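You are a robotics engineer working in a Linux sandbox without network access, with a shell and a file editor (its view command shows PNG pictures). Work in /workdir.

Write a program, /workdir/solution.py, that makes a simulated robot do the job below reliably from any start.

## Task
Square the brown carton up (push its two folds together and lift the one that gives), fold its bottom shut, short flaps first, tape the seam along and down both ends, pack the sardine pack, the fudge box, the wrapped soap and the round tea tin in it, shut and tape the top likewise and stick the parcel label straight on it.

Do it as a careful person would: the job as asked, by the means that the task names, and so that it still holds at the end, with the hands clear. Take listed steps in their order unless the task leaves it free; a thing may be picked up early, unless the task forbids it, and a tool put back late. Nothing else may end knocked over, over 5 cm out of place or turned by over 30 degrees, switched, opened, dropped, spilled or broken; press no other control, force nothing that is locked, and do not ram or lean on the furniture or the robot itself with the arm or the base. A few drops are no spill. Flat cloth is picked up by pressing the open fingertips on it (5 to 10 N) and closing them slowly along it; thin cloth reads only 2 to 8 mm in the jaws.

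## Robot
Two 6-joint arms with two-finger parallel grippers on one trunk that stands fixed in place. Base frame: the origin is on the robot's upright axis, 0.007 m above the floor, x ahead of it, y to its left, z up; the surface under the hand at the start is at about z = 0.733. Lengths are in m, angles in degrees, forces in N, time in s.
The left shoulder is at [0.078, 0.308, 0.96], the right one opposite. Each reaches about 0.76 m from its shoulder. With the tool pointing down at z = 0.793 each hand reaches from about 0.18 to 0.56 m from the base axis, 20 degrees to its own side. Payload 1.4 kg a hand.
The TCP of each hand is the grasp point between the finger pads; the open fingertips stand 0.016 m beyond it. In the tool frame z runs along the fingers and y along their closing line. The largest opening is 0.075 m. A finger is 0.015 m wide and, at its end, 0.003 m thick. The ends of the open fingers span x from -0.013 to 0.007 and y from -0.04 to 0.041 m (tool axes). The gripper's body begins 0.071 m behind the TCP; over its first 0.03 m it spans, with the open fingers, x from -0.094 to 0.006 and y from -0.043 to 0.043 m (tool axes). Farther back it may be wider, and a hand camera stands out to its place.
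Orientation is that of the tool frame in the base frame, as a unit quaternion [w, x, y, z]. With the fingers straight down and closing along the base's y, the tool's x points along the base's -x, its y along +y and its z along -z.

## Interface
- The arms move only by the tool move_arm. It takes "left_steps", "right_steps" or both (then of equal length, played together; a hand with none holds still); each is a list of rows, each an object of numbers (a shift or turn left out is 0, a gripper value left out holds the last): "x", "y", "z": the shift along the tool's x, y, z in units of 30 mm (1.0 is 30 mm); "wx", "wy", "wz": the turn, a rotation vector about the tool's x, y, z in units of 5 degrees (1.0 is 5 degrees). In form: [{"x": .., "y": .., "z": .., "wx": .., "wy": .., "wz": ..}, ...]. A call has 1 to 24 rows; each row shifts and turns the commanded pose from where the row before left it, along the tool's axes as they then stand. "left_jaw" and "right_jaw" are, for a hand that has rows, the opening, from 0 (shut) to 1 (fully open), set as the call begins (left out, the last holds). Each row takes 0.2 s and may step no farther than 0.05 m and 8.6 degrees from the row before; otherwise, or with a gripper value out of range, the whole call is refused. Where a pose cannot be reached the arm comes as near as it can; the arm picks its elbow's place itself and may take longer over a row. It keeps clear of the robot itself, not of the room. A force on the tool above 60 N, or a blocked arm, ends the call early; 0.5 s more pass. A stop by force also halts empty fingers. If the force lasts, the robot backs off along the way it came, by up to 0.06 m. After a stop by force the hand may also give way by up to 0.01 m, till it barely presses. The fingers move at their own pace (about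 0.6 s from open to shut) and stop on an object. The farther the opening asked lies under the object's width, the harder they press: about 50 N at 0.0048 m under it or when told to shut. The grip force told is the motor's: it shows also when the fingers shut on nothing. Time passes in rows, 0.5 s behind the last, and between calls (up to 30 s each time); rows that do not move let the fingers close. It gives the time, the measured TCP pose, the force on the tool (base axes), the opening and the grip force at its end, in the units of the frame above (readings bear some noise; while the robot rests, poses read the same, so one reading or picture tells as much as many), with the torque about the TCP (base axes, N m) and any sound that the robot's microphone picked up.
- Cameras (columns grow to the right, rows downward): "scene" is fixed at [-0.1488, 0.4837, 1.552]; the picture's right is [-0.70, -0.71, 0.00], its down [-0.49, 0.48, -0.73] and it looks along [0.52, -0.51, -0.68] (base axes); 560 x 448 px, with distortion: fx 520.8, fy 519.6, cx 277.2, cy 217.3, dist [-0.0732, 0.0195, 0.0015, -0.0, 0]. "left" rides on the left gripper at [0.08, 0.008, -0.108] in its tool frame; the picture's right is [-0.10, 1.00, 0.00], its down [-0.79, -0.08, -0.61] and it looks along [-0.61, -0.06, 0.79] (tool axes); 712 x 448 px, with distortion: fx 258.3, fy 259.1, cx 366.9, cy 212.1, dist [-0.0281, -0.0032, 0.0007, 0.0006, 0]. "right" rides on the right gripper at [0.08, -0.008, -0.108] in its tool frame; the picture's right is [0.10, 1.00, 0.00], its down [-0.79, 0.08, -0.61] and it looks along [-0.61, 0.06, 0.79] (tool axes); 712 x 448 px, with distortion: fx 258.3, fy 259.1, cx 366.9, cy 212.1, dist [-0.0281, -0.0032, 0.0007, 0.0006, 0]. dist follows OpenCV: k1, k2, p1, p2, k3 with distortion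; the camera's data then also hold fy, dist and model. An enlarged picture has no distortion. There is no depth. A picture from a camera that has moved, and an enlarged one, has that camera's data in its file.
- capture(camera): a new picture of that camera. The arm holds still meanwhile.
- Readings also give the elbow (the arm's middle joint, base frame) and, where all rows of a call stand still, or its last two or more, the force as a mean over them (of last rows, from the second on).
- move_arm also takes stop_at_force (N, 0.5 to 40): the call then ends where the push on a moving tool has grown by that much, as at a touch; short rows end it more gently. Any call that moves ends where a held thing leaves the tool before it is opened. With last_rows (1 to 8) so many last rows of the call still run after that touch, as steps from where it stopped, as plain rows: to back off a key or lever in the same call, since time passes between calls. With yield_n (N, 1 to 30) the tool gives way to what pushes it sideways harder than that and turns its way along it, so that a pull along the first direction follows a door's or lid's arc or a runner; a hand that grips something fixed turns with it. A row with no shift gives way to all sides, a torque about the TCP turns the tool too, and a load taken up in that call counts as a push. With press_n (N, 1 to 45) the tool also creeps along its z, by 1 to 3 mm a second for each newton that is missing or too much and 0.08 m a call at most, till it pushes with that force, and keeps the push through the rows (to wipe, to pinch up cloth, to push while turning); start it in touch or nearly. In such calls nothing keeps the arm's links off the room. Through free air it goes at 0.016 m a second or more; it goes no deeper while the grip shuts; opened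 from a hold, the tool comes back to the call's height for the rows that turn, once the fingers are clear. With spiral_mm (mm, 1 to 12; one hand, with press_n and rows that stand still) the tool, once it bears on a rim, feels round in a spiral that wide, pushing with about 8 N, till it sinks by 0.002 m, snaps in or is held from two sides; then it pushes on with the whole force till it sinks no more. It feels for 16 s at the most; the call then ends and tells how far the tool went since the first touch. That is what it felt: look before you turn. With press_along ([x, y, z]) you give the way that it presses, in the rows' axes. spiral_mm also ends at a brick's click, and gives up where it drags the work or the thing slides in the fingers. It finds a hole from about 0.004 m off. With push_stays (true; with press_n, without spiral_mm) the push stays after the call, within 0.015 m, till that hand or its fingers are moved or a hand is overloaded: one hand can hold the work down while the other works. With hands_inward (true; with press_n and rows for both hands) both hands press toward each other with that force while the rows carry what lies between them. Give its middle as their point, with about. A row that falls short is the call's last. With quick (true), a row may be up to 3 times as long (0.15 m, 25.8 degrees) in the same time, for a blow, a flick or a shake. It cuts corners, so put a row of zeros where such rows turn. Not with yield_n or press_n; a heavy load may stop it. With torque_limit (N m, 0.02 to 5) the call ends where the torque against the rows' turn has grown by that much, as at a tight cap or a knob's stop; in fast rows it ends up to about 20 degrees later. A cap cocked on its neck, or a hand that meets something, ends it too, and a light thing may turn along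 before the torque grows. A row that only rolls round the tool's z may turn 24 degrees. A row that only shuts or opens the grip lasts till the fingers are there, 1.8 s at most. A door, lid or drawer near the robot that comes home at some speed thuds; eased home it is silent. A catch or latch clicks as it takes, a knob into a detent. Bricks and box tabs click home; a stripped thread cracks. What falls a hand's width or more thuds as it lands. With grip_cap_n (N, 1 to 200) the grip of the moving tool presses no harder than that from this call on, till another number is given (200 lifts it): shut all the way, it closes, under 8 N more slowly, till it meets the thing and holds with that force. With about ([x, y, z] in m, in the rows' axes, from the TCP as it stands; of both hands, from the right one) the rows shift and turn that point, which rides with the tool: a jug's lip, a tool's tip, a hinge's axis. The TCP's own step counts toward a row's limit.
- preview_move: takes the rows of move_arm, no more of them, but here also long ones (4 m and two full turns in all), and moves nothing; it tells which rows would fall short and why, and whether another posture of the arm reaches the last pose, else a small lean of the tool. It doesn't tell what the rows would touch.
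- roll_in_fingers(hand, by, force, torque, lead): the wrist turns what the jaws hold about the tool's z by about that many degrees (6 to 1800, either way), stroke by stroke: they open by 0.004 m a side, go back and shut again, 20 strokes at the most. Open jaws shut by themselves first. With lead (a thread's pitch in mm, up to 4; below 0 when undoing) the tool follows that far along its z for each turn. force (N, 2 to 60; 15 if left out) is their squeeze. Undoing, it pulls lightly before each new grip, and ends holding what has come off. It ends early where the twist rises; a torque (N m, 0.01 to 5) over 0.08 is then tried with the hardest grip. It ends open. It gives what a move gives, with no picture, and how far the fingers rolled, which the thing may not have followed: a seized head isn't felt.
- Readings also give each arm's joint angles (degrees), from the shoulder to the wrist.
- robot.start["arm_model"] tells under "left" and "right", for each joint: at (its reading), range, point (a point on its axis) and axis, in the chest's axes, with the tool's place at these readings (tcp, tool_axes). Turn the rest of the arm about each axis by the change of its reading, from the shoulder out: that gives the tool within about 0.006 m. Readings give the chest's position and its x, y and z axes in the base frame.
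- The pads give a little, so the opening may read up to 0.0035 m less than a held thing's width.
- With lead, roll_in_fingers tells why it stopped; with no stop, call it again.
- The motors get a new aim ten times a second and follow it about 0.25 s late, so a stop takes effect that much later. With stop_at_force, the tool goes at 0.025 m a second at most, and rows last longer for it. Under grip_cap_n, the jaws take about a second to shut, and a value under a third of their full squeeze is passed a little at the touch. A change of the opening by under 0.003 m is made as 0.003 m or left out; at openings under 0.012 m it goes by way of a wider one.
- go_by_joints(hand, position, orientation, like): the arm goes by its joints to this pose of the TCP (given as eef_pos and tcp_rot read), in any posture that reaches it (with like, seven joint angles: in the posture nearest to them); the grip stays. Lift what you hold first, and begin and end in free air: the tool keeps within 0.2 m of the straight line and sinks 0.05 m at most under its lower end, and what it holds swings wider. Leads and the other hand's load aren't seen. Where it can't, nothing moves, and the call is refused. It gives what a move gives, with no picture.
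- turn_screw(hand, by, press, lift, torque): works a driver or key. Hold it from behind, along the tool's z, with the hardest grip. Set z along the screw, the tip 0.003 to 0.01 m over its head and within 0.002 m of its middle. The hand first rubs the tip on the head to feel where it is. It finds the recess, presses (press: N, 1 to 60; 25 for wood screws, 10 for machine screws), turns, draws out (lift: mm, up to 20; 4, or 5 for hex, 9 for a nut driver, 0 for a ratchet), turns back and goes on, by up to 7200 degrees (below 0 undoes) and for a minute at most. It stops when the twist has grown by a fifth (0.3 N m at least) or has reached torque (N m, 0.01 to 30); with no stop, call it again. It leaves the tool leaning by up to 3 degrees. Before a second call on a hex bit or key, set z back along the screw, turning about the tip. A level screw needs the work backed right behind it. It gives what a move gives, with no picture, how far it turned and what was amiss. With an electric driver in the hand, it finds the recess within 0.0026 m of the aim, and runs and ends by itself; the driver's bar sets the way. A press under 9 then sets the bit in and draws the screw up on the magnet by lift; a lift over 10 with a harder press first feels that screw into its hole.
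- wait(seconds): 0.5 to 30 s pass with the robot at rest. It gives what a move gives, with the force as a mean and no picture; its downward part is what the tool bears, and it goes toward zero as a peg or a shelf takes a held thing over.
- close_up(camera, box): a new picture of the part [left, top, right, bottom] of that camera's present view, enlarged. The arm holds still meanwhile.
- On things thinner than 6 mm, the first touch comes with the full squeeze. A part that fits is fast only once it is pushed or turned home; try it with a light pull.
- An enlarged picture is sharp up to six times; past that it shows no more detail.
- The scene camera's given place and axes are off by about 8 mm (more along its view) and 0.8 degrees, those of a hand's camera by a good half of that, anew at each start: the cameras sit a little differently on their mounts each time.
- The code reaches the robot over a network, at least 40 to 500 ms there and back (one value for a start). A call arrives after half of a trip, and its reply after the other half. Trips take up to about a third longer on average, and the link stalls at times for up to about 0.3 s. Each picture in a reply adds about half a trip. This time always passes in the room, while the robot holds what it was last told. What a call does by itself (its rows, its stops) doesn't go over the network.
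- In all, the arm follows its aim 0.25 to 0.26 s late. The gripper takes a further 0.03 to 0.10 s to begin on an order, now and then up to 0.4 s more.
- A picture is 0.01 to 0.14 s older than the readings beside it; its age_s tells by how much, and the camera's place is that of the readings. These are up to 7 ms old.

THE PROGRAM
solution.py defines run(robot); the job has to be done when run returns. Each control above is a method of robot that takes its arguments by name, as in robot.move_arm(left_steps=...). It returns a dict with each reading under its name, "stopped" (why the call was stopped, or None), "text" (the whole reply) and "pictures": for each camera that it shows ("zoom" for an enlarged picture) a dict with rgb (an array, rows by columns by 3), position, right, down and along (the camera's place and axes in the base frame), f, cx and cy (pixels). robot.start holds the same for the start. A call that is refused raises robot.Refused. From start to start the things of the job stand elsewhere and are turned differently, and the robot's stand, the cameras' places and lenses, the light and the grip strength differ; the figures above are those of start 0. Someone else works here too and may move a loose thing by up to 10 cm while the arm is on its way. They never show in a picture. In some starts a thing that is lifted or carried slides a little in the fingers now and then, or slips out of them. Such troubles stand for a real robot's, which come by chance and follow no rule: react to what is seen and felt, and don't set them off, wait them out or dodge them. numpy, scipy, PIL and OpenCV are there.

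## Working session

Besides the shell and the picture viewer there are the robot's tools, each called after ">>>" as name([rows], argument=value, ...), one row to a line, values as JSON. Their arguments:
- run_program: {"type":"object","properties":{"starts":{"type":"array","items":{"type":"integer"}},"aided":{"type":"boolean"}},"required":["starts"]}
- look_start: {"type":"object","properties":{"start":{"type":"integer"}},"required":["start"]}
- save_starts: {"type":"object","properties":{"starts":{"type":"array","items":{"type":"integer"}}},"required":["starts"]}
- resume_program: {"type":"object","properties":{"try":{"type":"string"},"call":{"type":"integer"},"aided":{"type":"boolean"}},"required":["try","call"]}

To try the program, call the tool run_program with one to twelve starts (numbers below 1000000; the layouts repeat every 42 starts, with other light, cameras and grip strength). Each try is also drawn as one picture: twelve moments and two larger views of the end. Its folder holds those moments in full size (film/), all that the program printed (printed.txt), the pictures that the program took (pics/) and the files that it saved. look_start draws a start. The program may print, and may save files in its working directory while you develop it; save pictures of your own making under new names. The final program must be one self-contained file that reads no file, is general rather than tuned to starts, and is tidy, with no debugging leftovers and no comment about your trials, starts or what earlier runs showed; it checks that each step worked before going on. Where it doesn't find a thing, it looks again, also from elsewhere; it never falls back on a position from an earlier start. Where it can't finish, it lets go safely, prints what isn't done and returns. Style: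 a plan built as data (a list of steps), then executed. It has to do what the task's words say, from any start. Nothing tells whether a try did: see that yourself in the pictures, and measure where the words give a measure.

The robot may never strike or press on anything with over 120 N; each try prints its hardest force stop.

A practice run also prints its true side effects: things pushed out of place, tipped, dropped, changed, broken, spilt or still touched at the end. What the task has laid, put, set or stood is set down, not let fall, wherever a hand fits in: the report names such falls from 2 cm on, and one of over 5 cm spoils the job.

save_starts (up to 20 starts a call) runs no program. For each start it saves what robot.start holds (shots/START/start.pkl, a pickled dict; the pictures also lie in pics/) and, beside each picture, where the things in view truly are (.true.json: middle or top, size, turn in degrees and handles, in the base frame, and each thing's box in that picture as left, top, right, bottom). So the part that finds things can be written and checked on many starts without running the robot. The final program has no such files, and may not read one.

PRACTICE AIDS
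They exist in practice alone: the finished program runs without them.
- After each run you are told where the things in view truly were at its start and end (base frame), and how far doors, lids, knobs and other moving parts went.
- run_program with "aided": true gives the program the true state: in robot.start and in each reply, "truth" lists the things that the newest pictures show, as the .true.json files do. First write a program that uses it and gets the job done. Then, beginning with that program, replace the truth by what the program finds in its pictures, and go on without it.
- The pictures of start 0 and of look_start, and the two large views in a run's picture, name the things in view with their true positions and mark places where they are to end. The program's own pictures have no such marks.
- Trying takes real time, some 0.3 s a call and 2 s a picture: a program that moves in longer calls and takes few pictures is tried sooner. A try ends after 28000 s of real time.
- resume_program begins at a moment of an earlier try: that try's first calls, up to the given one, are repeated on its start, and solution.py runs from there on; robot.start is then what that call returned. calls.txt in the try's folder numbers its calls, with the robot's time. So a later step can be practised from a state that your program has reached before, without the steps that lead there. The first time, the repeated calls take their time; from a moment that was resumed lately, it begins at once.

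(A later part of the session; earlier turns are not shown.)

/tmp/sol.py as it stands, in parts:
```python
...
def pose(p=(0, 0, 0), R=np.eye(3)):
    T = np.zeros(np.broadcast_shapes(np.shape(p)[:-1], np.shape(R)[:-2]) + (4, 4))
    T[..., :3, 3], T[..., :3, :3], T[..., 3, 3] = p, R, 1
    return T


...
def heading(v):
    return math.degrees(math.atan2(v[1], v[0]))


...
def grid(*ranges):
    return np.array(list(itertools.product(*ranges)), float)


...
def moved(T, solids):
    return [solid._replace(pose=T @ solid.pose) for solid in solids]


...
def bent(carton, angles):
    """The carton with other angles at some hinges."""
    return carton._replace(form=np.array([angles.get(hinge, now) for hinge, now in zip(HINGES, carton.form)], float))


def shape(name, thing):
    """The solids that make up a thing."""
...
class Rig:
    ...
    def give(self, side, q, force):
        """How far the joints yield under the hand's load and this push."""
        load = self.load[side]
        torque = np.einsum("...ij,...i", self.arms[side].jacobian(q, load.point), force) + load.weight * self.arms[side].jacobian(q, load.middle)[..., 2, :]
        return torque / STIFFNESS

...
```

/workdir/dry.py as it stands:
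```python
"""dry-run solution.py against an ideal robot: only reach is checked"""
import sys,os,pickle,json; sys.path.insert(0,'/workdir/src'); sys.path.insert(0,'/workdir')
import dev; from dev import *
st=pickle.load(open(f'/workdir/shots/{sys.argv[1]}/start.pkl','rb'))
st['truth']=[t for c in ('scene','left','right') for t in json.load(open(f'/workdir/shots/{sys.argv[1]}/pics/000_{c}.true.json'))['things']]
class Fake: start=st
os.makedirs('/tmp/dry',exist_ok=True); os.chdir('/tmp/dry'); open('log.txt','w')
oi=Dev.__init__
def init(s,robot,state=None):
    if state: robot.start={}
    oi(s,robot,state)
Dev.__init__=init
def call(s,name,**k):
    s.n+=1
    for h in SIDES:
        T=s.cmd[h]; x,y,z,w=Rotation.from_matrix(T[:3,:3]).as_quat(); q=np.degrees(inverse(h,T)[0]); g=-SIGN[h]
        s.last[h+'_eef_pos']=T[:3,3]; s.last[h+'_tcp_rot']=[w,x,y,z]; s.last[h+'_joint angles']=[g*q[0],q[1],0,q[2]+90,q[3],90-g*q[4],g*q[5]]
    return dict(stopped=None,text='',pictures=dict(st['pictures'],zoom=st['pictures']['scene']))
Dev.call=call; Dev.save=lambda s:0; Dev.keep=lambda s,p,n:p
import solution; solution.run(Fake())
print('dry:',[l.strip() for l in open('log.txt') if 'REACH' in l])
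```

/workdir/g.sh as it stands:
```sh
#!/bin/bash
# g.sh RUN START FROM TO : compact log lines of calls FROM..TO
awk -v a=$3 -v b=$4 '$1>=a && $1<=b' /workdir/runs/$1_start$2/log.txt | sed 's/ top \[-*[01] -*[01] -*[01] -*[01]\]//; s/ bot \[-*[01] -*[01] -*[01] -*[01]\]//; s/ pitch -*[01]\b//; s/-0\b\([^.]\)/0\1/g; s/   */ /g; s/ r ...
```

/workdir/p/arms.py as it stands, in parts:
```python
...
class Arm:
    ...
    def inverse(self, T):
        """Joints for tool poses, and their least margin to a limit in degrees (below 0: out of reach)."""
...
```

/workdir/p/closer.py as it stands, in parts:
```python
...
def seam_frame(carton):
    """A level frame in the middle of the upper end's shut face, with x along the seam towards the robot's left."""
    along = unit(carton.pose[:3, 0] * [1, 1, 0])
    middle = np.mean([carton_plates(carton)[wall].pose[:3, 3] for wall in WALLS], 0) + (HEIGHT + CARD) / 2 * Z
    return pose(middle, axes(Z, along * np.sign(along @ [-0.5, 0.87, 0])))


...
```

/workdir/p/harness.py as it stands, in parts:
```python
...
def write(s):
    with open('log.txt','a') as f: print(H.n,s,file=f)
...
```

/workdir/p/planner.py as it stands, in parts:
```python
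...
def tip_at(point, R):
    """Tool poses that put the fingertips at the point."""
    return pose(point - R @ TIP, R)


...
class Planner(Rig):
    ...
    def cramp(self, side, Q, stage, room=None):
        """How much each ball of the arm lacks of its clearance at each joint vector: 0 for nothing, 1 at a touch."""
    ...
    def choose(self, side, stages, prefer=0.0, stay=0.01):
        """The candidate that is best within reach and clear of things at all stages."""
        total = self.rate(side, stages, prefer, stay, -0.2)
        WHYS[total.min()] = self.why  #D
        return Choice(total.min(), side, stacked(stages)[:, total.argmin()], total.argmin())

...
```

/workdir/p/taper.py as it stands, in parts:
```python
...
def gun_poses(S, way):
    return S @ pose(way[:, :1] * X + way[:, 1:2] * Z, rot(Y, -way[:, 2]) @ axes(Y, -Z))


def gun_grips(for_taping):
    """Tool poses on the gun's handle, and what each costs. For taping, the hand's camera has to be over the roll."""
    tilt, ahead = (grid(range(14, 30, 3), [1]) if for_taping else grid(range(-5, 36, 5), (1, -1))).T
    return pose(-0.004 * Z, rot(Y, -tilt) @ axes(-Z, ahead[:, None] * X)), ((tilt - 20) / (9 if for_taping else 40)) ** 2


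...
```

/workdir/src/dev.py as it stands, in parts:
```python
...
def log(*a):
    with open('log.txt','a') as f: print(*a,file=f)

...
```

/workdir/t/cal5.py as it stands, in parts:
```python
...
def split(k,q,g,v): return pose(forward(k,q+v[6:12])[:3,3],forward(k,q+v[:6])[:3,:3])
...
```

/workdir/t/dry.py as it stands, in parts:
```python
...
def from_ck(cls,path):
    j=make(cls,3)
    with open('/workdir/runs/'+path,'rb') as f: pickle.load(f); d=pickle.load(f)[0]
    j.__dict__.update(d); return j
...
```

```bash
cd /workdir/t; cat > hold3.py <<'E'
from dry import *
from job import *
import re
for run,k,end in (('095_start13',8,'bottom'),('095_start11',8,'bottom'),('095_start1',20,'top'),('095_start11',20,'top')):
    n=[int(l.split()[0]) for l in open(f'/workdir/runs/{run}/log.txt') if f'STEP {k} ' in l][0]
    j=from_ck(Job,f'{run}/ck{n:04d}.pkl'); carton=j.carton
    grip=GUN_HOLD @ gun_grips(True)[0][2]
    S, solids = seam_frame(carton), j.solids("carton", "tape gun")
    print(run,end,S[:3,3],heading(S[:3,0]))
    shut = shape("carton", bent(carton, {(wall, end): 90 for wall in WALLS}))
    guns = gun_poses(S, TAPE_WAY)
    bulk = [solid._replace(half=np.add(solid.half, 0.012 * bool(solid.colour))) for solid in shape("tape gun", Thing(pose()))]
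    passing = [(moved(gun, bulk), q) for gun, q in zip(guns, j.arms["right"].inverse(guns@grip)[0])]
    j.reply=dict(j.reply,right_grip_width=.022)
    for first in (8,10,13):
      for y in (0,-.02,-.04,-.068):
        G=grid((.1,.08,.06,.03,0,-.03),range(0,91,10),(25,30,35,38),(0,180))
        along,head,tilt,flip=G.T
        P=S@tip_at(np.outer(along,X)+y*Y,rot(Z,-head)@rot(Y,180+tilt)@rot(Z,flip))
        st=[Stage(P,0,solids+g,shut,other=q) for g,q in passing[first:]]
        c=j.choose('left',st,stay=0)
        q=j.arms['left'].inverse(c.poses[0])[0]; qc=q+j.give('left',q,-14*Z)
        lc=max(j.cramp('left',qc[None],Stage(None,0,[],other=o))[0,-12:].max() for g,o in passing[first:])
        print('  from',first,'y',y,G[c.index],(-c.poses[0][2,:3]).round(2),WHYS[c.cost][1:],'cmd',round(lc,1))
E
python3 hold3.py | sed 's/array//g; s/np.float64//g; s/  */ /g'
```

```text
095_start13 bottom [ 0.4083 -0.1992 0.9286] 128.29388777672145
 from 8 y 0 [ 0.03 60. 38. 0. ] [-0.62 -0. 0.79] ((34.37), 'margin', -1, 'lack', ([1.5, 2.2, 1.5, 1.5, 1.8, 2.1, 2.1, 1.6, 1.6, 2. ]), 'q', ([ -41., 57., -46., 65., -36., -114.])) cmd 0.9
 from 8 y -0.02 [ 0.1 70. 38. 0. ] [-0.62 -0. 0.79] ((17.41), 'margin', 18, 'lack', ([1.6, 2.1, 2.1, 2.1, 1.8, 1.6, 1.6, 1.6, 1.6, 1.6]), 'q', ([-36., 48., -30., 69., -38., -96.])) cmd 0.0
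 from 8 y -0.04 [ 0.1 70. 35. 0. ] [-0.57 -0. 0.82] ((9.64), 'margin', 14, 'lack', ([1.3, 1.5, 1.5, 1.5, 1.4, 1.3, 1.3, 1.3, 1.3, 1.3]), 'q', ([-35., 50., -37., 74., -35., -94.])) cmd 0.0
 from 8 y -0.068 [ 0.08 60. 30. 0. ] [-0.5 -0. 0.87] ((3.54), 'margin', 9, 'lack', ([0.9, 0.9, 0.9, 0.9, 0.9, 0.9, 0.9, 0.9, 0.9, 0.9]), 'q', ([ -34., 50., -39., 72., -29., -104.])) cmd 0.0
 from 10 y 0 [ 0.06 70. 35. 0. ] [-0.57 -0. 0.82] ((17.26), 'margin', 4, 'lack', ([2. , 2. , 1.5, 2. , 2. , 1.7, 1.8, 2. ]), 'q', ([ -41., 61., -56., 79., -35., -101.])) cmd 0.9
 from 10 y -0.02 [ 0.06 60. 30. 0. ] [-0.5 -0. 0.87] ((14.8), 'margin', 2, 'lack', ([1.7, 1.7, 1.7, 1.8, 1.8, 1.2, 1.1, 1.4]), 'q', ([ -40., 52., -41., 69., -29., -111.])) cmd 0.6
 from 10 y -0.04 [ 0.06 60. 35. 0. ] [-0.57 -0. 0.82] ((9.51), 'margin', 5, 'lack', ([1.5, 1.5, 1.3, 1.3, 1.3, 1.3, 1.3, 1.3]), 'q', ([ -37., 52., -39., 67., -34., -108.])) cmd 0.0
 from 10 y -0.068 [ 0.08 60. 30. 0. ] [-0.5 -0. 0.87] ((3.54), 'margin', 9, 'lack', ([0.9, 0.9, 0.9, 0.9, 0.9, 0.9, 0.9, 0.9]), 'q', ([ -34., 50., -39., 72., -29., -104.])) cmd 0.0
 from 13 y 0 [ 0.08 70. 38. 0. ] [-0.62 -0. 0.79] ((12.76), 'margin', 14, 'lack', ([1.7, 1.7, 1.8, 1.8, 1.6]), 'q', ([ -39., 52., -37., 70., -38., -100.])) cmd 0.4
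 from 13 y -0.02 [ 0.1 70. 35. 0. ] [-0.57 -0. 0.82] ((7.62), 'margin', 17, 'lack', ([1.3, 1.3, 1.4, 1.4, 1.4]), 'q', ([-37., 48., -32., 70., -35., -97.])) cmd 0.0
 from 13 y -0.04 [ 0.1 60. 25. 0. ] [-0.42 -0. 0.91] ((2.95), 'margin', 5, 'lack', ([0.7, 0.6, 0.5, 0.5, 0.5]), 'q', ([ -38., 43., -28., 68., -24., -108.])) cmd 0.0
 from 13 y -0.068 [ 0.1 60. 25. 0. ] [-0.42 -0. 0.91] ((1.58), 'margin', 9, 'lack', ([0.5, 0.5, 0.5, 0.5, 0.5]), 'q', ([ -35., 45., -33., 71., -25., -105.])) cmd 0.0
095_start11 bottom [ 0.4343 -0.1903 0.9202] 127.7078921017719
 from 8 y 0 [ 0.03 60. 38. 0. ] [-0.62 -0. 0.79] ((26.12), 'margin', 4, 'lack', ([1.4, 2.2, 1.4, 1.4, 1.9, 2.5, 2.5, 2.1, 2.2, 2.5]), 'q', ([ -40., 63., -56., 70., -36., -112.])) cmd 1.3
 from 8 y -0.02 [ 0.1 70. 38. 0. ] [-0.62 -0. 0.79] ((17.5), 'margin', 15, 'lack', ([1.4, 2.1, 2.1, 2.1, 1.8, 1.4, 1.4, 1.4, 1.4, 1.4]), 'q', ([-35., 53., -37., 72., -38., -94.])) cmd 0.2
 from 8 y -0.04 [ 0.08 60. 38. 0. ] [-0.62 -0. 0.79] ((7.53), 'margin', 13, 'lack', ([1.3, 1.3, 1.3, 1.3, 1.3, 1.3, 1.3, 1.3, 1.3, 1.3]), 'q', ([ -34., 50., -32., 63., -37., -105.])) cmd 0.0
 from 8 y -0.068 [ 0.1 60. 30. 0. ] [-0.5 -0. 0.87] ((2.81), 'margin', 16, 'lack', ([0.6, 0.8, 0.8, 0.8, 0.7, 0.6, 0.6, 0.6, 0.6, 0.6]), 'q', ([ -32., 49., -34., 70., -30., -101.])) cmd 0.0
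 from 10 y 0 [ 0.06 60. 38. 0. ] [-0.62 -0. 0.79] ((20.03), 'margin', 7, 'lack', ([2.2, 2.2, 2.1, 2. , 2. , 1.6, 1.4, 1.5]), 'q', ([ -39., 51., -34., 60., -36., -111.])) cmd 0.8
 from 10 y -0.02 [ 0.06 60. 35. 0. ] [-0.57 -0. 0.82] ((16.79), 'margin', 9, 'lack', ([2. , 2. , 1.8, 1.9, 1.9, 1.1, 1.1, 1.5]), 'q', ([ -37., 54., -41., 67., -34., -109.])) cmd 0.6
 from 10 y -0.04 [ 0.08 60. 38. 0. ] [-0.62 -0. 0.79] ((7.53), 'margin', 13, 'lack', ([1.3, 1.3, 1.3, 1.3, 1.3, 1.3, 1.3, 1.3]), 'q', ([ -34., 50., -32., 63., -37., -105.])) cmd 0.0
 from 10 y -0.068 [ 0.1 60. 30. 0. ] [-0.5 -0. 0.87] ((2.81), 'margin', 16, 'lack', ([0.8, 0.8, 0.7, 0.6, 0.6, 0.6, 0.6, 0.6]), 'q', ([ -32., 49., -34., 70., -30., -101.])) cmd 0.0
 from 13 y 0 [ 0.08 60. 38. 0. ] [-0.62 -0. 0.79] ((17.03), 'margin', 7, 'lack', ([1.4, 1.4, 2. , 2. , 1.6]), 'q', ([ -38., 46., -24., 56., -36., -111.])) cmd 0.4
 from 13 y -0.02 [ 0.1 70. 38. 0. ] [-0.62 -0. 0.79] ((7.8), 'margin', 15, 'lack', ([1.4, 1.4, 1.4, 1.4, 1.4]), 'q', ([-35., 53., -37., 72., -38., -94.])) cmd 0.1
 from 13 y -0.04 [ 0.1 60. 30. 0. ] [-0.5 -0. 0.87] ((2.7), 'margin', 13, 'lack', ([0.8, 0.7, 0.7, 0.7, 0.7]), 'q', ([ -35., 46., -28., 66., -29., -105.])) cmd 0.0
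 from 13 y -0.068 [ 0.1 50. 25. 0. ] [-0.42 -0. 0.91] ((1.53), 'margin', 4, 'lack', ([0.2, 0.2, 0.2, 0.2, 0.2]), 'q', ([ -34., 42., -25., 63., -23., -114.])) cmd 0.0
095_start1 top [ 0.4097 -0.1986 0.8456] 128.17875826123276
 from 8 y 0 [ 0.03 60. 35. 0. ] [-0.57 -0. 0.82] ((19.21), 'margin', 4, 'lack', ([1.3, 2. , 1.5, 1.5, 2.1, 1.7, 1.7, 1.3, 1.3, 1.3]), 'q', ([ -42., 62., -39., 53., -33., -114.])) cmd 0.8
 from 8 y -0.02 [ 0.03 60. 30. 0. ] [-0.5 -0. 0.87] ((15.91), 'margin', 6, 'lack', ([0.8, 1.7, 0.9, 0.9, 1.9, 1.8, 1.8, 0.8, 0.8, 1.2]), 'q', ([ -41., 67., -50., 63., -28., -112.])) cmd 0.8
 from 8 y -0.04 [ 0.03 60. 35. 0. ] [-0.57 -0. 0.82] ((9.26), 'margin', 7, 'lack', ([1.2, 1.5, 1.2, 1.2, 1.2, 1.2, 1.2, 1.2, 1.2, 1.2]), 'q', ([ -38., 67., -49., 61., -34., -109.])) cmd 0.2
 from 8 y -0.068 [ 0.1 60. 38. 180. ] [0.62 0. 0.79] ((3.05), 'margin', 26, 'lack', ([0. , 0.9, 0.9, 0.9, 0.9, 0.8, 0.9, 0.3, 0.2, 0.3]), 'q', ([-39., 49., -24., 52., -36., 68.])) cmd 0.0
 from 10 y 0 [ 0.06 70. 35. 0. ] [-0.57 -0. 0.82] ((16.34), 'margin', 11, 'lack', ([2. , 2. , 1.8, 1.6, 1.5, 1.4, 1.4, 1.4]), 'q', ([ -41., 64., -42., 62., -35., -101.])) cmd 0.6
 from 10 y -0.02 [ 0.03 60. 38. 0. ] [-0.62 -0. 0.79] ((9.92), 'margin', 6, 'lack', ([1.5, 1.5, 1.5, 1.5, 1.5, 1.5, 1.5, 1.5]), 'q', ([ -39., 64., -40., 53., -36., -112.])) cmd 0.4
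 from 10 y -0.04 [ 0.03 60. 35. 0. ] [-0.57 -0. 0.82] ((6.71), 'margin', 7, 'lack', ([1.2, 1.2, 1.2, 1.2, 1.2, 1.2, 1.2, 1.2]), 'q', ([ -38., 67., -49., 61., -34., -109.])) cmd 0.2
 from 10 y -0.068 [ 0.1 60. 38. 180. ] [0.62 0. 0.79] ((3.05), 'margin', 26, 'lack', ([0.9, 0.9, 0.9, 0.8, 0.9, 0.3, 0.2, 0.3]), 'q', ([-39., 49., -24., 52., -36., 68.])) cmd 0.0
 from 13 y 0 [ 0.03 40. 38. 180. ] [0.62 0. 0.79] ((9.86), 'margin', 19, 'lack', ([1.5, 1.6, 1.1, 0.9, 0.4]), 'q', ([-50., 54., -32., 38., -25., 35.])) cmd 1.1
 from 13 y -0.02 [ 0.06 60. 30. 0. ] [-0.5 -0. 0.87] ((6.22), 'margin', 7, 'lack', ([0.9, 0.9, 1.2, 1.1, 0.9]), 'q', ([ -40., 56., -30., 54., -29., -111.])) cmd 0.0
 from 13 y -0.04 [ 0.1 70. 25. 0. ] [-0.42 -0. 0.91] ((1.56), 'margin', 21, 'lack', ([0.6, 0.6, 0.6, 0.6, 0.6]), 'q', ([-38., 55., -30., 63., -25., -97.])) cmd 0.0
 from 13 y -0.068 [ 0.1 70. 25. 0. ] [-0.42 -0. 0.91] ((1.11), 'margin', 16, 'lack', ([0.5, 0.5, 0.5, 0.5, 0.5]), 'q', ([-35., 58., -36., 67., -25., -93.])) cmd 0.0
095_start11 top [ 0.4476 -0.1988 0.8367] 127.8206439334263
 from 8 y 0 [ 0.03 60. 38. 0. ] [-0.62 -0. 0.79] ((24.67), 'margin', 6, 'lack', ([1.3, 2.2, 1.4, 1.4, 2.4, 2.3, 2.3, 1.3, 1.3, 1.8]), 'q', ([ -40., 71., -52., 58., -36., -112.])) cmd 1.1
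 from 8 y -0.02 [ 0.1 70. 38. 0. ] [-0.62 -0. 0.79] ((17.41), 'margin', 17, 'lack', ([1.3, 2.1, 2.1, 2.1, 1.8, 1.3, 1.3, 1.3, 1.3, 1.3]), 'q', ([-35., 61., -34., 61., -38., -94.])) cmd 0.0
 from 8 y -0.04 [ 0.1 70. 38. 0. ] [-0.62 -0. 0.79] ((6.59), 'margin', 13, 'lack', ([1.3, 1.3, 1.3, 1.3, 1.3, 1.3, 1.3, 1.3, 1.3, 1.3]), 'q', ([-33., 64., -39., 65., -38., -91.])) cmd 0.0
 from 8 y -0.068 [ 0.1 60. 30. 0. ] [-0.5 -0. 0.87] ((2.82), 'margin', 16, 'lack', ([0.5, 0.8, 0.8, 0.8, 0.7, 0.5, 0.5, 0.5, 0.5, 0.5]), 'q', ([ -32., 57., -29., 57., -30., -102.])) cmd 0.0
 from 10 y 0 [ 0.06 60. 35. 0. ] [-0.57 -0. 0.82] ((17.1), 'margin', 7, 'lack', ([2. , 2. , 2. , 1.5, 1.5, 1.6, 1.5, 1.3]), 'q', ([ -40., 60., -33., 51., -33., -111.])) cmd 0.7
 from 10 y -0.02 [ 0.03 60. 38. 0. ] [-0.62 -0. 0.79] ((16.12), 'margin', 3, 'lack', ([1.3, 1.3, 1.8, 1.9, 1.9, 1.3, 1.3, 1.7]), 'q', ([ -38., 75., -60., 64., -37., -110.])) cmd 0.8
 from 10 y -0.04 [ 0.1 70. 38. 0. ] [-0.62 -0. 0.79] ((6.59), 'margin', 13, 'lack', ([1.3, 1.3, 1.3, 1.3, 1.3, 1.3, 1.3, 1.3]), 'q', ([-33., 64., -39., 65., -38., -91.])) cmd 0.0
 from 10 y -0.068 [ 0.1 60. 30. 0. ] [-0.5 -0. 0.87] ((2.82), 'margin', 16, 'lack', ([0.8, 0.8, 0.7, 0.5, 0.5, 0.5, 0.5, 0.5]), 'q', ([ -32., 57., -29., 57., -30., -102.])) cmd 0.0
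 from 13 y 0 [ 0.03 20. 35. 180. ] [0.57 0. 0.82] ((10.01), 'margin', 16, 'lack', ([1.6, 1.6, 1.2, 1.1, 1.1]), 'q', ([-50., 57., -35., 36., -12., 18.])) cmd 1.7
 from 13 y -0.02 [ 0.06 60. 35. 0. ] [-0.57 -0. 0.82] ((6.48), 'margin', 9, 'lack', ([1.2, 1.2, 1. , 1. , 1. ]), 'q', ([ -37., 62., -37., 55., -34., -109.])) cmd 0.2
 from 13 y -0.04 [ 0.1 60. 25. 0. ] [-0.42 -0. 0.91] ((0.83), 'margin', 12, 'lack', ([0.3, 0.3, 0.3, 0.3, 0.3]), 'q', ([ -37., 54., -27., 57., -24., -106.])) cmd 0.0
 from 13 y -0.068 [ 0.1 60. 25. 0. ] [-0.42 -0. 0.91] ((0.17), 'margin', 15, 'lack', ([0.1, 0.1, 0.1, 0.1, 0.1]), 'q', ([ -34., 57., -32., 60., -25., -103.])) cmd 0.0
```

```bash
cd /workdir/t; python3 - <<'E'
s=open('hold3.py').read()
s=s[:s.index("    for first in")]+'''    for first in (8,13):
      for w in (0.0,.04,.06,.075):
        G=grid((.11,.09,.07,.05,.03,0),range(50,91,5),(25,30,35),(0,180))
        along,head,tilt,flip=G.T
        R=rot(Z,-head)@rot(Y,180+tilt)@rot(Z,flip)
        P=S@tip_at(np.outer(along,X)-.076*Y+w/2*np.abs(R[:,:,1])*[-1,1,0],R)
        st=[Stage(P,w,solids+g,other=q) for g,q in passing[first:]]
        c=j.choose('left',st,stay=0)
        q=j.arms['left'].inverse(c.poses[0])[0]; qc=q+j.give('left',q,-18*Z)
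        lc=max(j.cramp('left',qc[None],Stage(None,0,[],other=o))[0,-12:].max() for g,o in passing[first:])
        print('  from',first,'w',w,G[c.index],(-c.poses[0][2,:3]).round(2),WHYS[c.cost][1:],'cmd',round(lc,1))
'''
open('hold3.py','w').write(s)
E
python3 hold3.py | sed 's/array//g; s/np.float64//g; s/  */ /g'; grep -n "tape gun\|GUN\|ROLL" ../p/models.py
```

```text
095_start13 bottom [ 0.4083 -0.1992 0.9286] 128.29388777672145
 from 8 w 0.0 [ 0.11 65. 35. 0. ] [-0.57 -0. 0.82] ((0.05), 'margin', 17, 'lack', ([0., 0., 0., 0., 0., 0., 0., 0., 0., 0.]), 'q', ([-30., 47., -31., 71., -35., -95.])) cmd 0.0
 from 8 w 0.04 [ 0.11 65. 35. 0. ] [-0.57 -0. 0.82] ((0.49), 'margin', 14, 'lack', ([0. , 0.3, 0.3, 0.3, 0.2, 0.3, 0.2, 0. , 0. , 0. ]), 'q', ([-32., 51., -38., 73., -35., -97.])) cmd 0.0
 from 8 w 0.06 [ 0.11 65. 35. 0. ] [-0.57 -0. 0.82] ((1.3), 'margin', 11, 'lack', ([0. , 0.5, 0.5, 0.5, 0.3, 0.5, 0.4, 0. , 0. , 0.2]), 'q', ([-33., 53., -42., 74., -35., -98.])) cmd 0.0
 from 8 w 0.075 [ 0.11 65. 35. 0. ] [-0.57 -0. 0.82] ((2.17), 'margin', 9, 'lack', ([0. , 0.6, 0.6, 0.6, 0.3, 0.6, 0.6, 0. , 0.1, 0.4]), 'q', ([-34., 55., -46., 76., -35., -99.])) cmd 0.0
 from 13 w 0.0 [ 0.11 65. 35. 0. ] [-0.57 -0. 0.82] ((0.05), 'margin', 17, 'lack', ([0., 0., 0., 0., 0.]), 'q', ([-30., 47., -31., 71., -35., -95.])) cmd 0.0
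 from 13 w 0.04 [ 0.11 65. 35. 0. ] [-0.57 -0. 0.82] ((0.43), 'margin', 14, 'lack', ([0.3, 0.2, 0. , 0. , 0. ]), 'q', ([-32., 51., -38., 73., -35., -97.])) cmd 0.0
 from 13 w 0.06 [ 0.11 60. 35. 0. ] [-0.57 -0. 0.82] ((1.07), 'margin', 9, 'lack', ([0.4, 0.3, 0. , 0. , 0. ]), 'q', ([ -33., 47., -31., 65., -34., -104.])) cmd 0.0
 from 13 w 0.075 [ 0.11 60. 35. 0. ] [-0.57 -0. 0.82] ((1.84), 'margin', 8, 'lack', ([0.5, 0.5, 0.1, 0.1, 0.2]), 'q', ([ -34., 49., -33., 66., -34., -105.])) cmd 0.0
095_start11 bottom [ 0.4343 -0.1903 0.9202] 127.7078921017719
 from 8 w 0.0 [ 0.11 60. 35. 0. ] [-0.57 -0. 0.82] ((0.03), 'margin', 19, 'lack', ([0. , 0. , 0. , 0. , 0.1, 0. , 0. , 0. , 0. , 0. ]), 'q', ([-29., 47., -28., 67., -35., -99.])) cmd 0.0
 from 8 w 0.04 [ 0.11 60. 35. 0. ] [-0.57 -0. 0.82] ((1.13), 'margin', 17, 'lack', ([0. , 0.4, 0.4, 0.4, 0.5, 0.5, 0.5, 0. , 0. , 0.1]), 'q', ([ -31., 50., -34., 68., -35., -101.])) cmd 0.0
 from 8 w 0.06 [ 0.11 60. 35. 0. ] [-0.57 -0. 0.82] ((2.51), 'margin', 15, 'lack', ([0. , 0.6, 0.6, 0.6, 0.7, 0.8, 0.7, 0. , 0. , 0.4]), 'q', ([ -32., 52., -37., 69., -35., -102.])) cmd 0.0
 from 8 w 0.075 [ 0.11 60. 35. 0. ] [-0.57 -0. 0.82] ((4.0), 'margin', 13, 'lack', ([0. , 0.8, 0.8, 0.8, 0.8, 1. , 0.9, 0.1, 0.1, 0.6]), 'q', ([ -33., 54., -40., 69., -35., -103.])) cmd 0.0
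 from 13 w 0.0 [ 0.11 60. 35. 0. ] [-0.57 -0. 0.82] ((0.0), 'margin', 19, 'lack', ([0., 0., 0., 0., 0.]), 'q', ([-29., 47., -28., 67., -35., -99.])) cmd 0.0
 from 13 w 0.04 [ 0.11 55. 35. 0. ] [-0.57 -0. 0.82] ((0.64), 'margin', 10, 'lack', ([0.2, 0.2, 0. , 0. , 0. ]), 'q', ([ -32., 45., -24., 60., -34., -108.])) cmd 0.0
 from 13 w 0.06 [ 0.11 55. 35. 0. ] [-0.57 -0. 0.82] ((1.54), 'margin', 9, 'lack', ([0.5, 0.4, 0. , 0. , 0. ]), 'q', ([ -33., 46., -27., 60., -34., -109.])) cmd 0.0
 from 13 w 0.075 [ 0.11 60. 35. 0. ] [-0.57 -0. 0.82] ((4.0), 'margin', 13, 'lack', ([1. , 0.9, 0.1, 0.1, 0.6]), 'q', ([ -33., 54., -40., 69., -35., -103.])) cmd 0.0
095_start1 top [ 0.4097 -0.1986 0.8456] 128.17875826123276
 from 8 w 0.0 [ 0.11 65. 35. 0. ] [-0.57 -0. 0.82] ((0.0), 'margin', 20, 'lack', ([0., 0., 0., 0., 0., 0., 0., 0., 0., 0.]), 'q', ([-31., 58., -30., 64., -35., -89.])) cmd 0.0
 from 8 w 0.04 [ 0.11 65. 35. 0. ] [-0.57 -0. 0.82] ((0.33), 'margin', 21, 'lack', ([0. , 0.3, 0.3, 0.3, 0.1, 0. , 0. , 0. , 0. , 0. ]), 'q', ([-33., 56., -28., 58., -35., -97.])) cmd 0.0
 from 8 w 0.06 [ 0.11 65. 35. 0. ] [-0.57 -0. 0.82] ((0.93), 'margin', 19, 'lack', ([0. , 0.5, 0.5, 0.5, 0.2, 0. , 0. , 0. , 0. , 0. ]), 'q', ([-33., 58., -32., 59., -35., -98.])) cmd 0.0
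 from 8 w 0.075 [ 0.11 65. 35. 0. ] [-0.57 -0. 0.82] ((1.61), 'margin', 17, 'lack', ([0. , 0.6, 0.6, 0.6, 0.2, 0. , 0. , 0. , 0. , 0. ]), 'q', ([-34., 60., -35., 60., -35., -99.])) cmd 0.0
 from 13 w 0.0 [ 0.11 65. 30. 0. ] [-0.5 -0. 0.87] ((0.0), 'margin', 20, 'lack', ([0., 0., 0., 0., 0.]), 'q', ([-31., 58., -30., 64., -35., -89.])) cmd 0.0
 from 13 w 0.04 [ 0.11 65. 35. 0. ] [-0.57 -0. 0.82] ((0.0), 'margin', 21, 'lack', ([0., 0., 0., 0., 0.]), 'q', ([-33., 56., -28., 58., -35., -97.])) cmd 0.0
 from 13 w 0.06 [ 0.11 65. 35. 0. ] [-0.57 -0. 0.82] ((0.0), 'margin', 19, 'lack', ([0., 0., 0., 0., 0.]), 'q', ([-33., 58., -32., 59., -35., -98.])) cmd 0.0
 from 13 w 0.075 [ 0.11 65. 35. 0. ] [-0.57 -0. 0.82] ((0.05), 'margin', 17, 'lack', ([0., 0., 0., 0., 0.]), 'q', ([-34., 60., -35., 60., -35., -99.])) cmd 0.0
095_start11 top [ 0.4476 -0.1988 0.8367] 127.8206439334263
 from 8 w 0.0 [ 0.11 60. 35. 0. ] [-0.57 -0. 0.82] ((0.01), 'margin', 19, 'lack', ([0., 0., 0., 0., 0., 0., 0., 0., 0., 0.]), 'q', ([-29., 56., -24., 54., -35., -99.])) cmd 0.0
 from 8 w 0.04 [ 0.11 60. 35. 0. ] [-0.57 -0. 0.82] ((0.59), 'margin', 17, 'lack', ([0. , 0.4, 0.4, 0.4, 0.2, 0. , 0. , 0. , 0. , 0. ]), 'q', ([ -31., 59., -30., 56., -35., -101.])) cmd 0.0
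 from 8 w 0.06 [ 0.11 60. 35. 0. ] [-0.57 -0. 0.82] ((1.5), 'margin', 15, 'lack', ([0. , 0.6, 0.6, 0.6, 0.5, 0. , 0. , 0. , 0. , 0. ]), 'q', ([ -32., 60., -33., 57., -35., -102.])) cmd 0.0
 from 8 w 0.075 [ 0.11 60. 35. 0. ] [-0.57 -0. 0.82] ((2.46), 'margin', 15, 'lack', ([0. , 0.8, 0.8, 0.8, 0.7, 0.2, 0.2, 0.1, 0.1, 0. ]), 'q', ([ -33., 62., -36., 57., -34., -103.])) cmd 0.0
 from 13 w 0.0 [ 0.11 60. 35. 0. ] [-0.57 -0. 0.82] ((0.01), 'margin', 19, 'lack', ([0., 0., 0., 0., 0.]), 'q', ([-29., 56., -24., 54., -35., -99.])) cmd 0.0
 from 13 w 0.04 [ 0.11 60. 35. 0. ] [-0.57 -0. 0.82] ((0.06), 'margin', 17, 'lack', ([0., 0., 0., 0., 0.]), 'q', ([ -31., 59., -30., 56., -35., -101.])) cmd 0.0
 from 13 w 0.06 [ 0.11 60. 35. 0. ] [-0.57 -0. 0.82] ((0.1), 'margin', 15, 'lack', ([0., 0., 0., 0., 0.]), 'q', ([ -32., 60., -33., 57., -35., -102.])) cmd 0.0
 from 13 w 0.075 [ 0.11 60. 35. 0. ] [-0.57 -0. 0.82] ((0.37), 'margin', 15, 'lack', ([0.2, 0.2, 0.1, 0.1, 0. ]), 'q', ([ -33., 62., -36., 57., -34., -103.])) cmd 0.0
20:# The tape gun's frame: origin in the roller, x away from the handle, y towards the roll.
21:ROLL, HANDLE, GUN_MIDDLE, ROLLER = np.array([-0.1073, 0.0578, 0.002]), np.array([-0.23, 0.031, 0]), np.array([-0.115, 0.045, 0]), 0.013
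65:        "tape gun": [Solid(pose(ROLL), (0.053, 0.053, 0.024), "orange", 24), Solid(pose(ROLL), (0.0355, 0.0355, 0.026), "blue", 24),
79:    return [Thing(pose((table + {"tape gun": 0.029, "feeder": FEEDER_HEIGHT, "leaflet": -0.007}[name]) * Z))]
```

```bash
cd /workdir; W=150 ./g.sh 095 3 905 936; W=150 ./g.sh 095 19 1148 1216 | grep -v "roll \[-1[4-9]"; 
```

```text
905 strain left:(150 25) 1
908 see 0.82/0.82 182 [395 -223 135] yaw 128 c 90 bot [90 88 80 90] ERR [3 -1 -1] -0.6 [1 1 0 0 -1 0 -2 -10 0]
910 roll [-176 -40] [-178 0 -44] [0 1 1] 
912 roll [-164 -49] [-162 -2 -48] [0 1 0] 
914 roll [-153 -58] [-153 0 -60] [0 1 0] 
915 roll [-141 -68] [-139 1 -69] [0 0 -1] 
916 roll [-137 -68] [-130 0 -67] [6 0 -2] 
917 roll [-137 -53] [-131 -1 -54] [6 1 0] 
918 roll [-137 -39] [-131 0 -39] [6 1 0] rip
919 roll [-137 -24] [-131 0 -25] [6 1 0] 
920 roll [-137 -9] [-131 -1 -9] [6 1 0] rip
920 rips 2 of 3
921 roll [-137 -24] [-129 0 -26] [8 1 0] rip
922 roll [-137 -38] [-129 0 -39] [8 1 0] 
924 roll [-137 -53] [-129 0 -57] [8 1 1] rip
925 roll [-137 -68] [-129 -1 -66] [8 1 0] 
926 roll [-137 -68] [-130 -1 -71] [8 1 0] 
928 roll [-137 -53] [-130 -1 -52] [8 2 1] 
929 roll [-137 -39] [-129 -1 -39] [8 2 1] rip
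930 roll [-137 -24] [-129 -1 -23] [8 2 1] 
931 roll [-137 -9] [-129 -1 -7] [8 2 0] rip
931 again 4
933 roll [-137 -7] [-113 -2 8] [0 1 -4] riprip
933 FAILED tape the tape gun's roller left its way (tape:159 lay_tape:131 roll:124)
936 at failure TRUE [392 -222 136] yaw 128 c 90 top [0 1 1 2]
1148 strain left:(149 25) 8
1149 strain left:(135 23) 1
1152 see 0.88/0.88 143 [409 -199 50] yaw 127 roll -1 c 90 top [96 90 90 88] ERR [-1 3 1] -0.6 [0 6 -1 0 -2 0 0 0 0]
1160 roll [-137 -68] [-129 -1 -69] [7 -2 -2] riprip
1161 roll [-137 -53] [-129 -1 -51] [6 -2 -1] rip, snap, rip
1162 roll [-137 -39] [-129 -1 -40] [6 -2 -1] rip
1163 roll [-137 -24] [-128 0 -24] [6 -2 -1] 
1164 roll [-137 -9] [-129 -1 -10] [6 -2 -1] rip
1164 rips 6 of 3
1165 roll [-137 -7] [-136 1 -6] [1 -2 0] 
1167 roll [-136 4] [-118 1 10] [0 -2 -1] 
1168 roll [-135 15] [-124 -1 18] [0 -1 0] 
1169 roll [-122 15] [-106 -1 13] [0 -1 0] 
1170 roll [-109 15] [-95 0 14] [0 -1 0] 
1172 roll [-109 13] [-104 1 8] [0 -1 -7] rip
1173 roll [-94 13] [-100 -1 9] [0 -1 -7] 
1175 roll [-79 13] [-73 4 8] [0 -1 -6] rip
1177 roll [-64 13] [-64 2 9] [0 -2 -6] rip
1178 roll [-50 13] [-55 0 9] [0 -1 -6] 
1180 roll [-35 13] [-30 3 8] [1 -1 -6] rip
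1182 roll [-20 13] [-19 2 8] [0 -1 -6] rip
1183 roll [-5 13] [-9 -1 9] [0 -1 -6] 
1184 roll [10 13] [7 -1 9] [1 -2 -7] rip
1184 rips 6 of 7
1185 roll [-5 13] [-5 1 7] [-1 -2 -8] 
1186 roll [-20 13] [-18 1 7] [-1 -2 -8] rip
1187 roll [-35 13] [-33 1 7] [-1 -1 -8] rip
1188 roll [-50 13] [-50 0 7] [-1 -1 -9] rip
1189 roll [-64 13] [-66 1 7] [-1 -1 -8] 
1190 roll [-79 13] [-81 1 7] [-1 -1 -8] rip
1192 roll [-94 13] [-96 0 7] [-1 -2 -9] rip
1193 roll [-109 13] [-108 0 7] [-1 -1 -8] 
1194 roll [-109 13] [-106 0 7] [0 -1 -8] 
1195 roll [-94 13] [-100 1 8] [1 -2 -9] 
1197 roll [-79 13] [-75 2 7] [1 -1 -9] rip
1198 roll [-64 13] [-66 2 8] [1 -1 -8] 
1199 roll [-50 13] [-53 1 7] [1 -1 -8] rip
1200 roll [-35 13] [-36 0 7] [1 -1 -8] rip
1201 roll [-20 13] [-22 0 8] [1 -1 -9] rip
1202 roll [-5 13] [-7 0 7] [1 -1 -8] 
1203 roll [10 13] [8 0 7] [1 -1 -8] rip
1203 again 10
1208 see 0.82/0.82 196 [410 -201 53] yaw 127 roll -1 c 89 top [90 90 90 90] ERR [-1 1 4] -0.5
1208 second ((l 2.2))
1213 strain left:(158 27) 5
1216 see 0.80/0.80 196 [409 -198 51] yaw 127 roll -1 c 89 top [90 90 90 90] ERR [-1 4 2] -0.7
```

```bash
cd /workdir; cat > t/wall3.py <<'E'
import sys,glob,re
for N in sys.argv[1:]:
  for R in sorted(glob.glob(f'/workdir/runs/{N}*'),key=lambda r:int(r.split('start')[-1])):
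    o=[]
    for l in open(R+'/log.txt'):
        m=re.match(r'(\d+)\s+roll \[\s*(\S+)\s+(\S+)\] \[\s*(\S+)\s+(\S+)\s+(\S+)\] \[\s*(\S+)\s+(\S+)\s+(\S+)\](.*)',l)
        if m:
            n,a,z,x,y,zz,fx,fy,fz=[int(float(v)) for v in m.groups()[:9]]
            if a<-165:
                if o: print(R[14:].replace('start',''),*o)
                o=[];seen=set()
            if (a,z) in((-137,-9),(-137,-7),(-109,15),(-109,13),(-94,13),(102,13),(112,13),(126,12)) and (a,z) not in seen: seen.add((a,z)); o.append((f'{x},{zz}' if a==-137 else f'{x}')+'*'*m[10].count('rip'))
        elif ' rips ' in l: o.append('|'+l.split()[2]+'|')
        elif ' again ' in l: o.append('A'+l.split()[2])
    if o: print(R[14:].replace('start',''),*o)
E
python3 t/wall3.py 092 095
```

```text
092_1 -133,-10* |3| -138,-8 -99 -109 -86* |7| 100 111* |5| 127 |3| |0|
092_1 -134,-11* |4| -138,-2 -105 -107* -90* |7| 104 109* |5| 129 |5| |0|
092_3 -141,-7* |3| -148,-7 -97 -104* -89* |7| 101* 110 |5| 127
092_3 -126,3* |4| -139,-1 -109 -109 -92* |6|
092_5 -131,-10 |3| -136,-3 -106 -112* -93* |7| 100 111* |5| 124 |3| |0|
092_5 -131,-11* |5| -137,-5 -101 -104* -98* |7| 99 109* |5| 124 |3| |0|
092_6 -129,-2* |2| A4 -136,0 -108 -109* -93* |7| 100* 111 |5| 124 |3| |0|
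092_6 -132,-8* |4| -137,-8 -105 -109* -94 |6| A11 99* 108 |5| 126 |5| |0|
092_9 -129,-9* |3| -136,-4 -111 -111* -93* |7| 100 109* |5| 126 |3| |0|
092_9 -130,-11* |3| -135,-9 -102 -105* -89 |6| A12 102* 109 |5| 126 |4| |0|
092_12 -130,-12* |2| A4 -138,-6 -112 -111* -96* |7| 101* 109 |5| 128 |3| |0|
092_12 -129,-8* |5| -139,-5 -102 -104 -96* |7| 102* 110 |5| 128 |5| |0|
095_1 -131,-8* |3| -136,0 -102 -106* -96* |7| 98 110* |5| 123 |3| |0|
095_1 -131,-11* |4| -138,-5 -101 -105* -101* |7| 100 110* |5| 127
095_1 -133,-11* |4| -141,-7 -104 -107* -94* |7| 98 108* |5| 125
095_1 -133,-9* |4| -139,-5 -103 -103* -100 |6| A12 100 109* |5| 124 |5| |0|
095_3 -127,-5* |3| -135,-5 -101 -101 -97* |7| 99 109* |5| 127
095_3 -131,-9* |2| A4 -113,8**
095_3 -109,-7 |2|
095_3 -130,-7* |3| -136,-7 -93 -103* -96 |6| A12 99 109* |5| 128
095_4 -132,-11* |3| -136,-4 -102 -102* -100 |5| A12 99* 107 |5| 124 |3| |0|
095_4 -131,-9* |3| -136,-3 -90 -111* -90* |7| 98 109* |5| 125 |5| |0|
095_10 -133,-11* |3| -136,-1 -102 -108* -92 |6| A10 102* 110 |6| 128 |3| |0|
095_11 -132,-11* |3| -139,-5 -100 -102* -99 |6| A10 98* 107 |5| 128
095_11 -131,-11* |3| -130,3* -94 -99* -98 |6| A12 101* 110 |5| 127 |3| |0|
095_11 -133,-11* |3| -138,-9 -98 -101* -99 |5| A10 99* 109 |5| 126
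095_11 -134,-8* |5| -141,-6 -96 -105* -95 |7| 102* 109 |5| 124
095_11 -131,-11* |4| -139,-3 -102 -105 -99* |7| 102* 109 |5| 126
095_13 -130,-8* |3| -138,-4 -98 -102* -99 |6| A12 98 108* |5| 128
095_13 -131,-9* |3| -138,-4* -99 -101* -99 |7| 99 109* |5| 127
095_13 -132,-15 |2| A4 -139,-8 -98 -104* -99 |6| A10 99* 109 |5| 126
095_13 -133,-5* |2| A4 -140,-7 -102 -104* -102 |6| A10 100* 109 |5| 127
095_14 -129,-4 |3| -136,-5 -92 -108 -88* |7| 99 109* |5| 124 |3| |0|
095_14 -132,-10* |4| -137,-3 -98 -101* -98 |7| 99 108* |5| 124 |4| |1|
095_16 -128,-12* |3| -136,-8 -99 -103* -100 |7| 99 108* |5| 126 |3| |0|
095_16 -131,-10* |3| -137,-4 -93 -104* -98* |7| 100* 107 |5| 125 |5| |0|
095_17 -134,-7* |3| -139,-3 -99 -104* -100 |6| A12 98* 109 |5| 128 |3| |0|
095_19 -131,-8* |3| -137,-8 -104 -107* -97* |7| 98* 110 |6| 127 |3| |0|
095_19 -129,-10* |6| -136,-6 -95 -104* -100 |6| A10 104* 107 |4| A11 126 |5| |0|
095_19 -128,-12* |4| -136,-3 -104 -107* -99* |7| 103* 119 |4|
095_19 -127,-10* |4| -135,-5 -101 -104* -100* |7| 100* 112 |4| A10 124 |5| |0|
```

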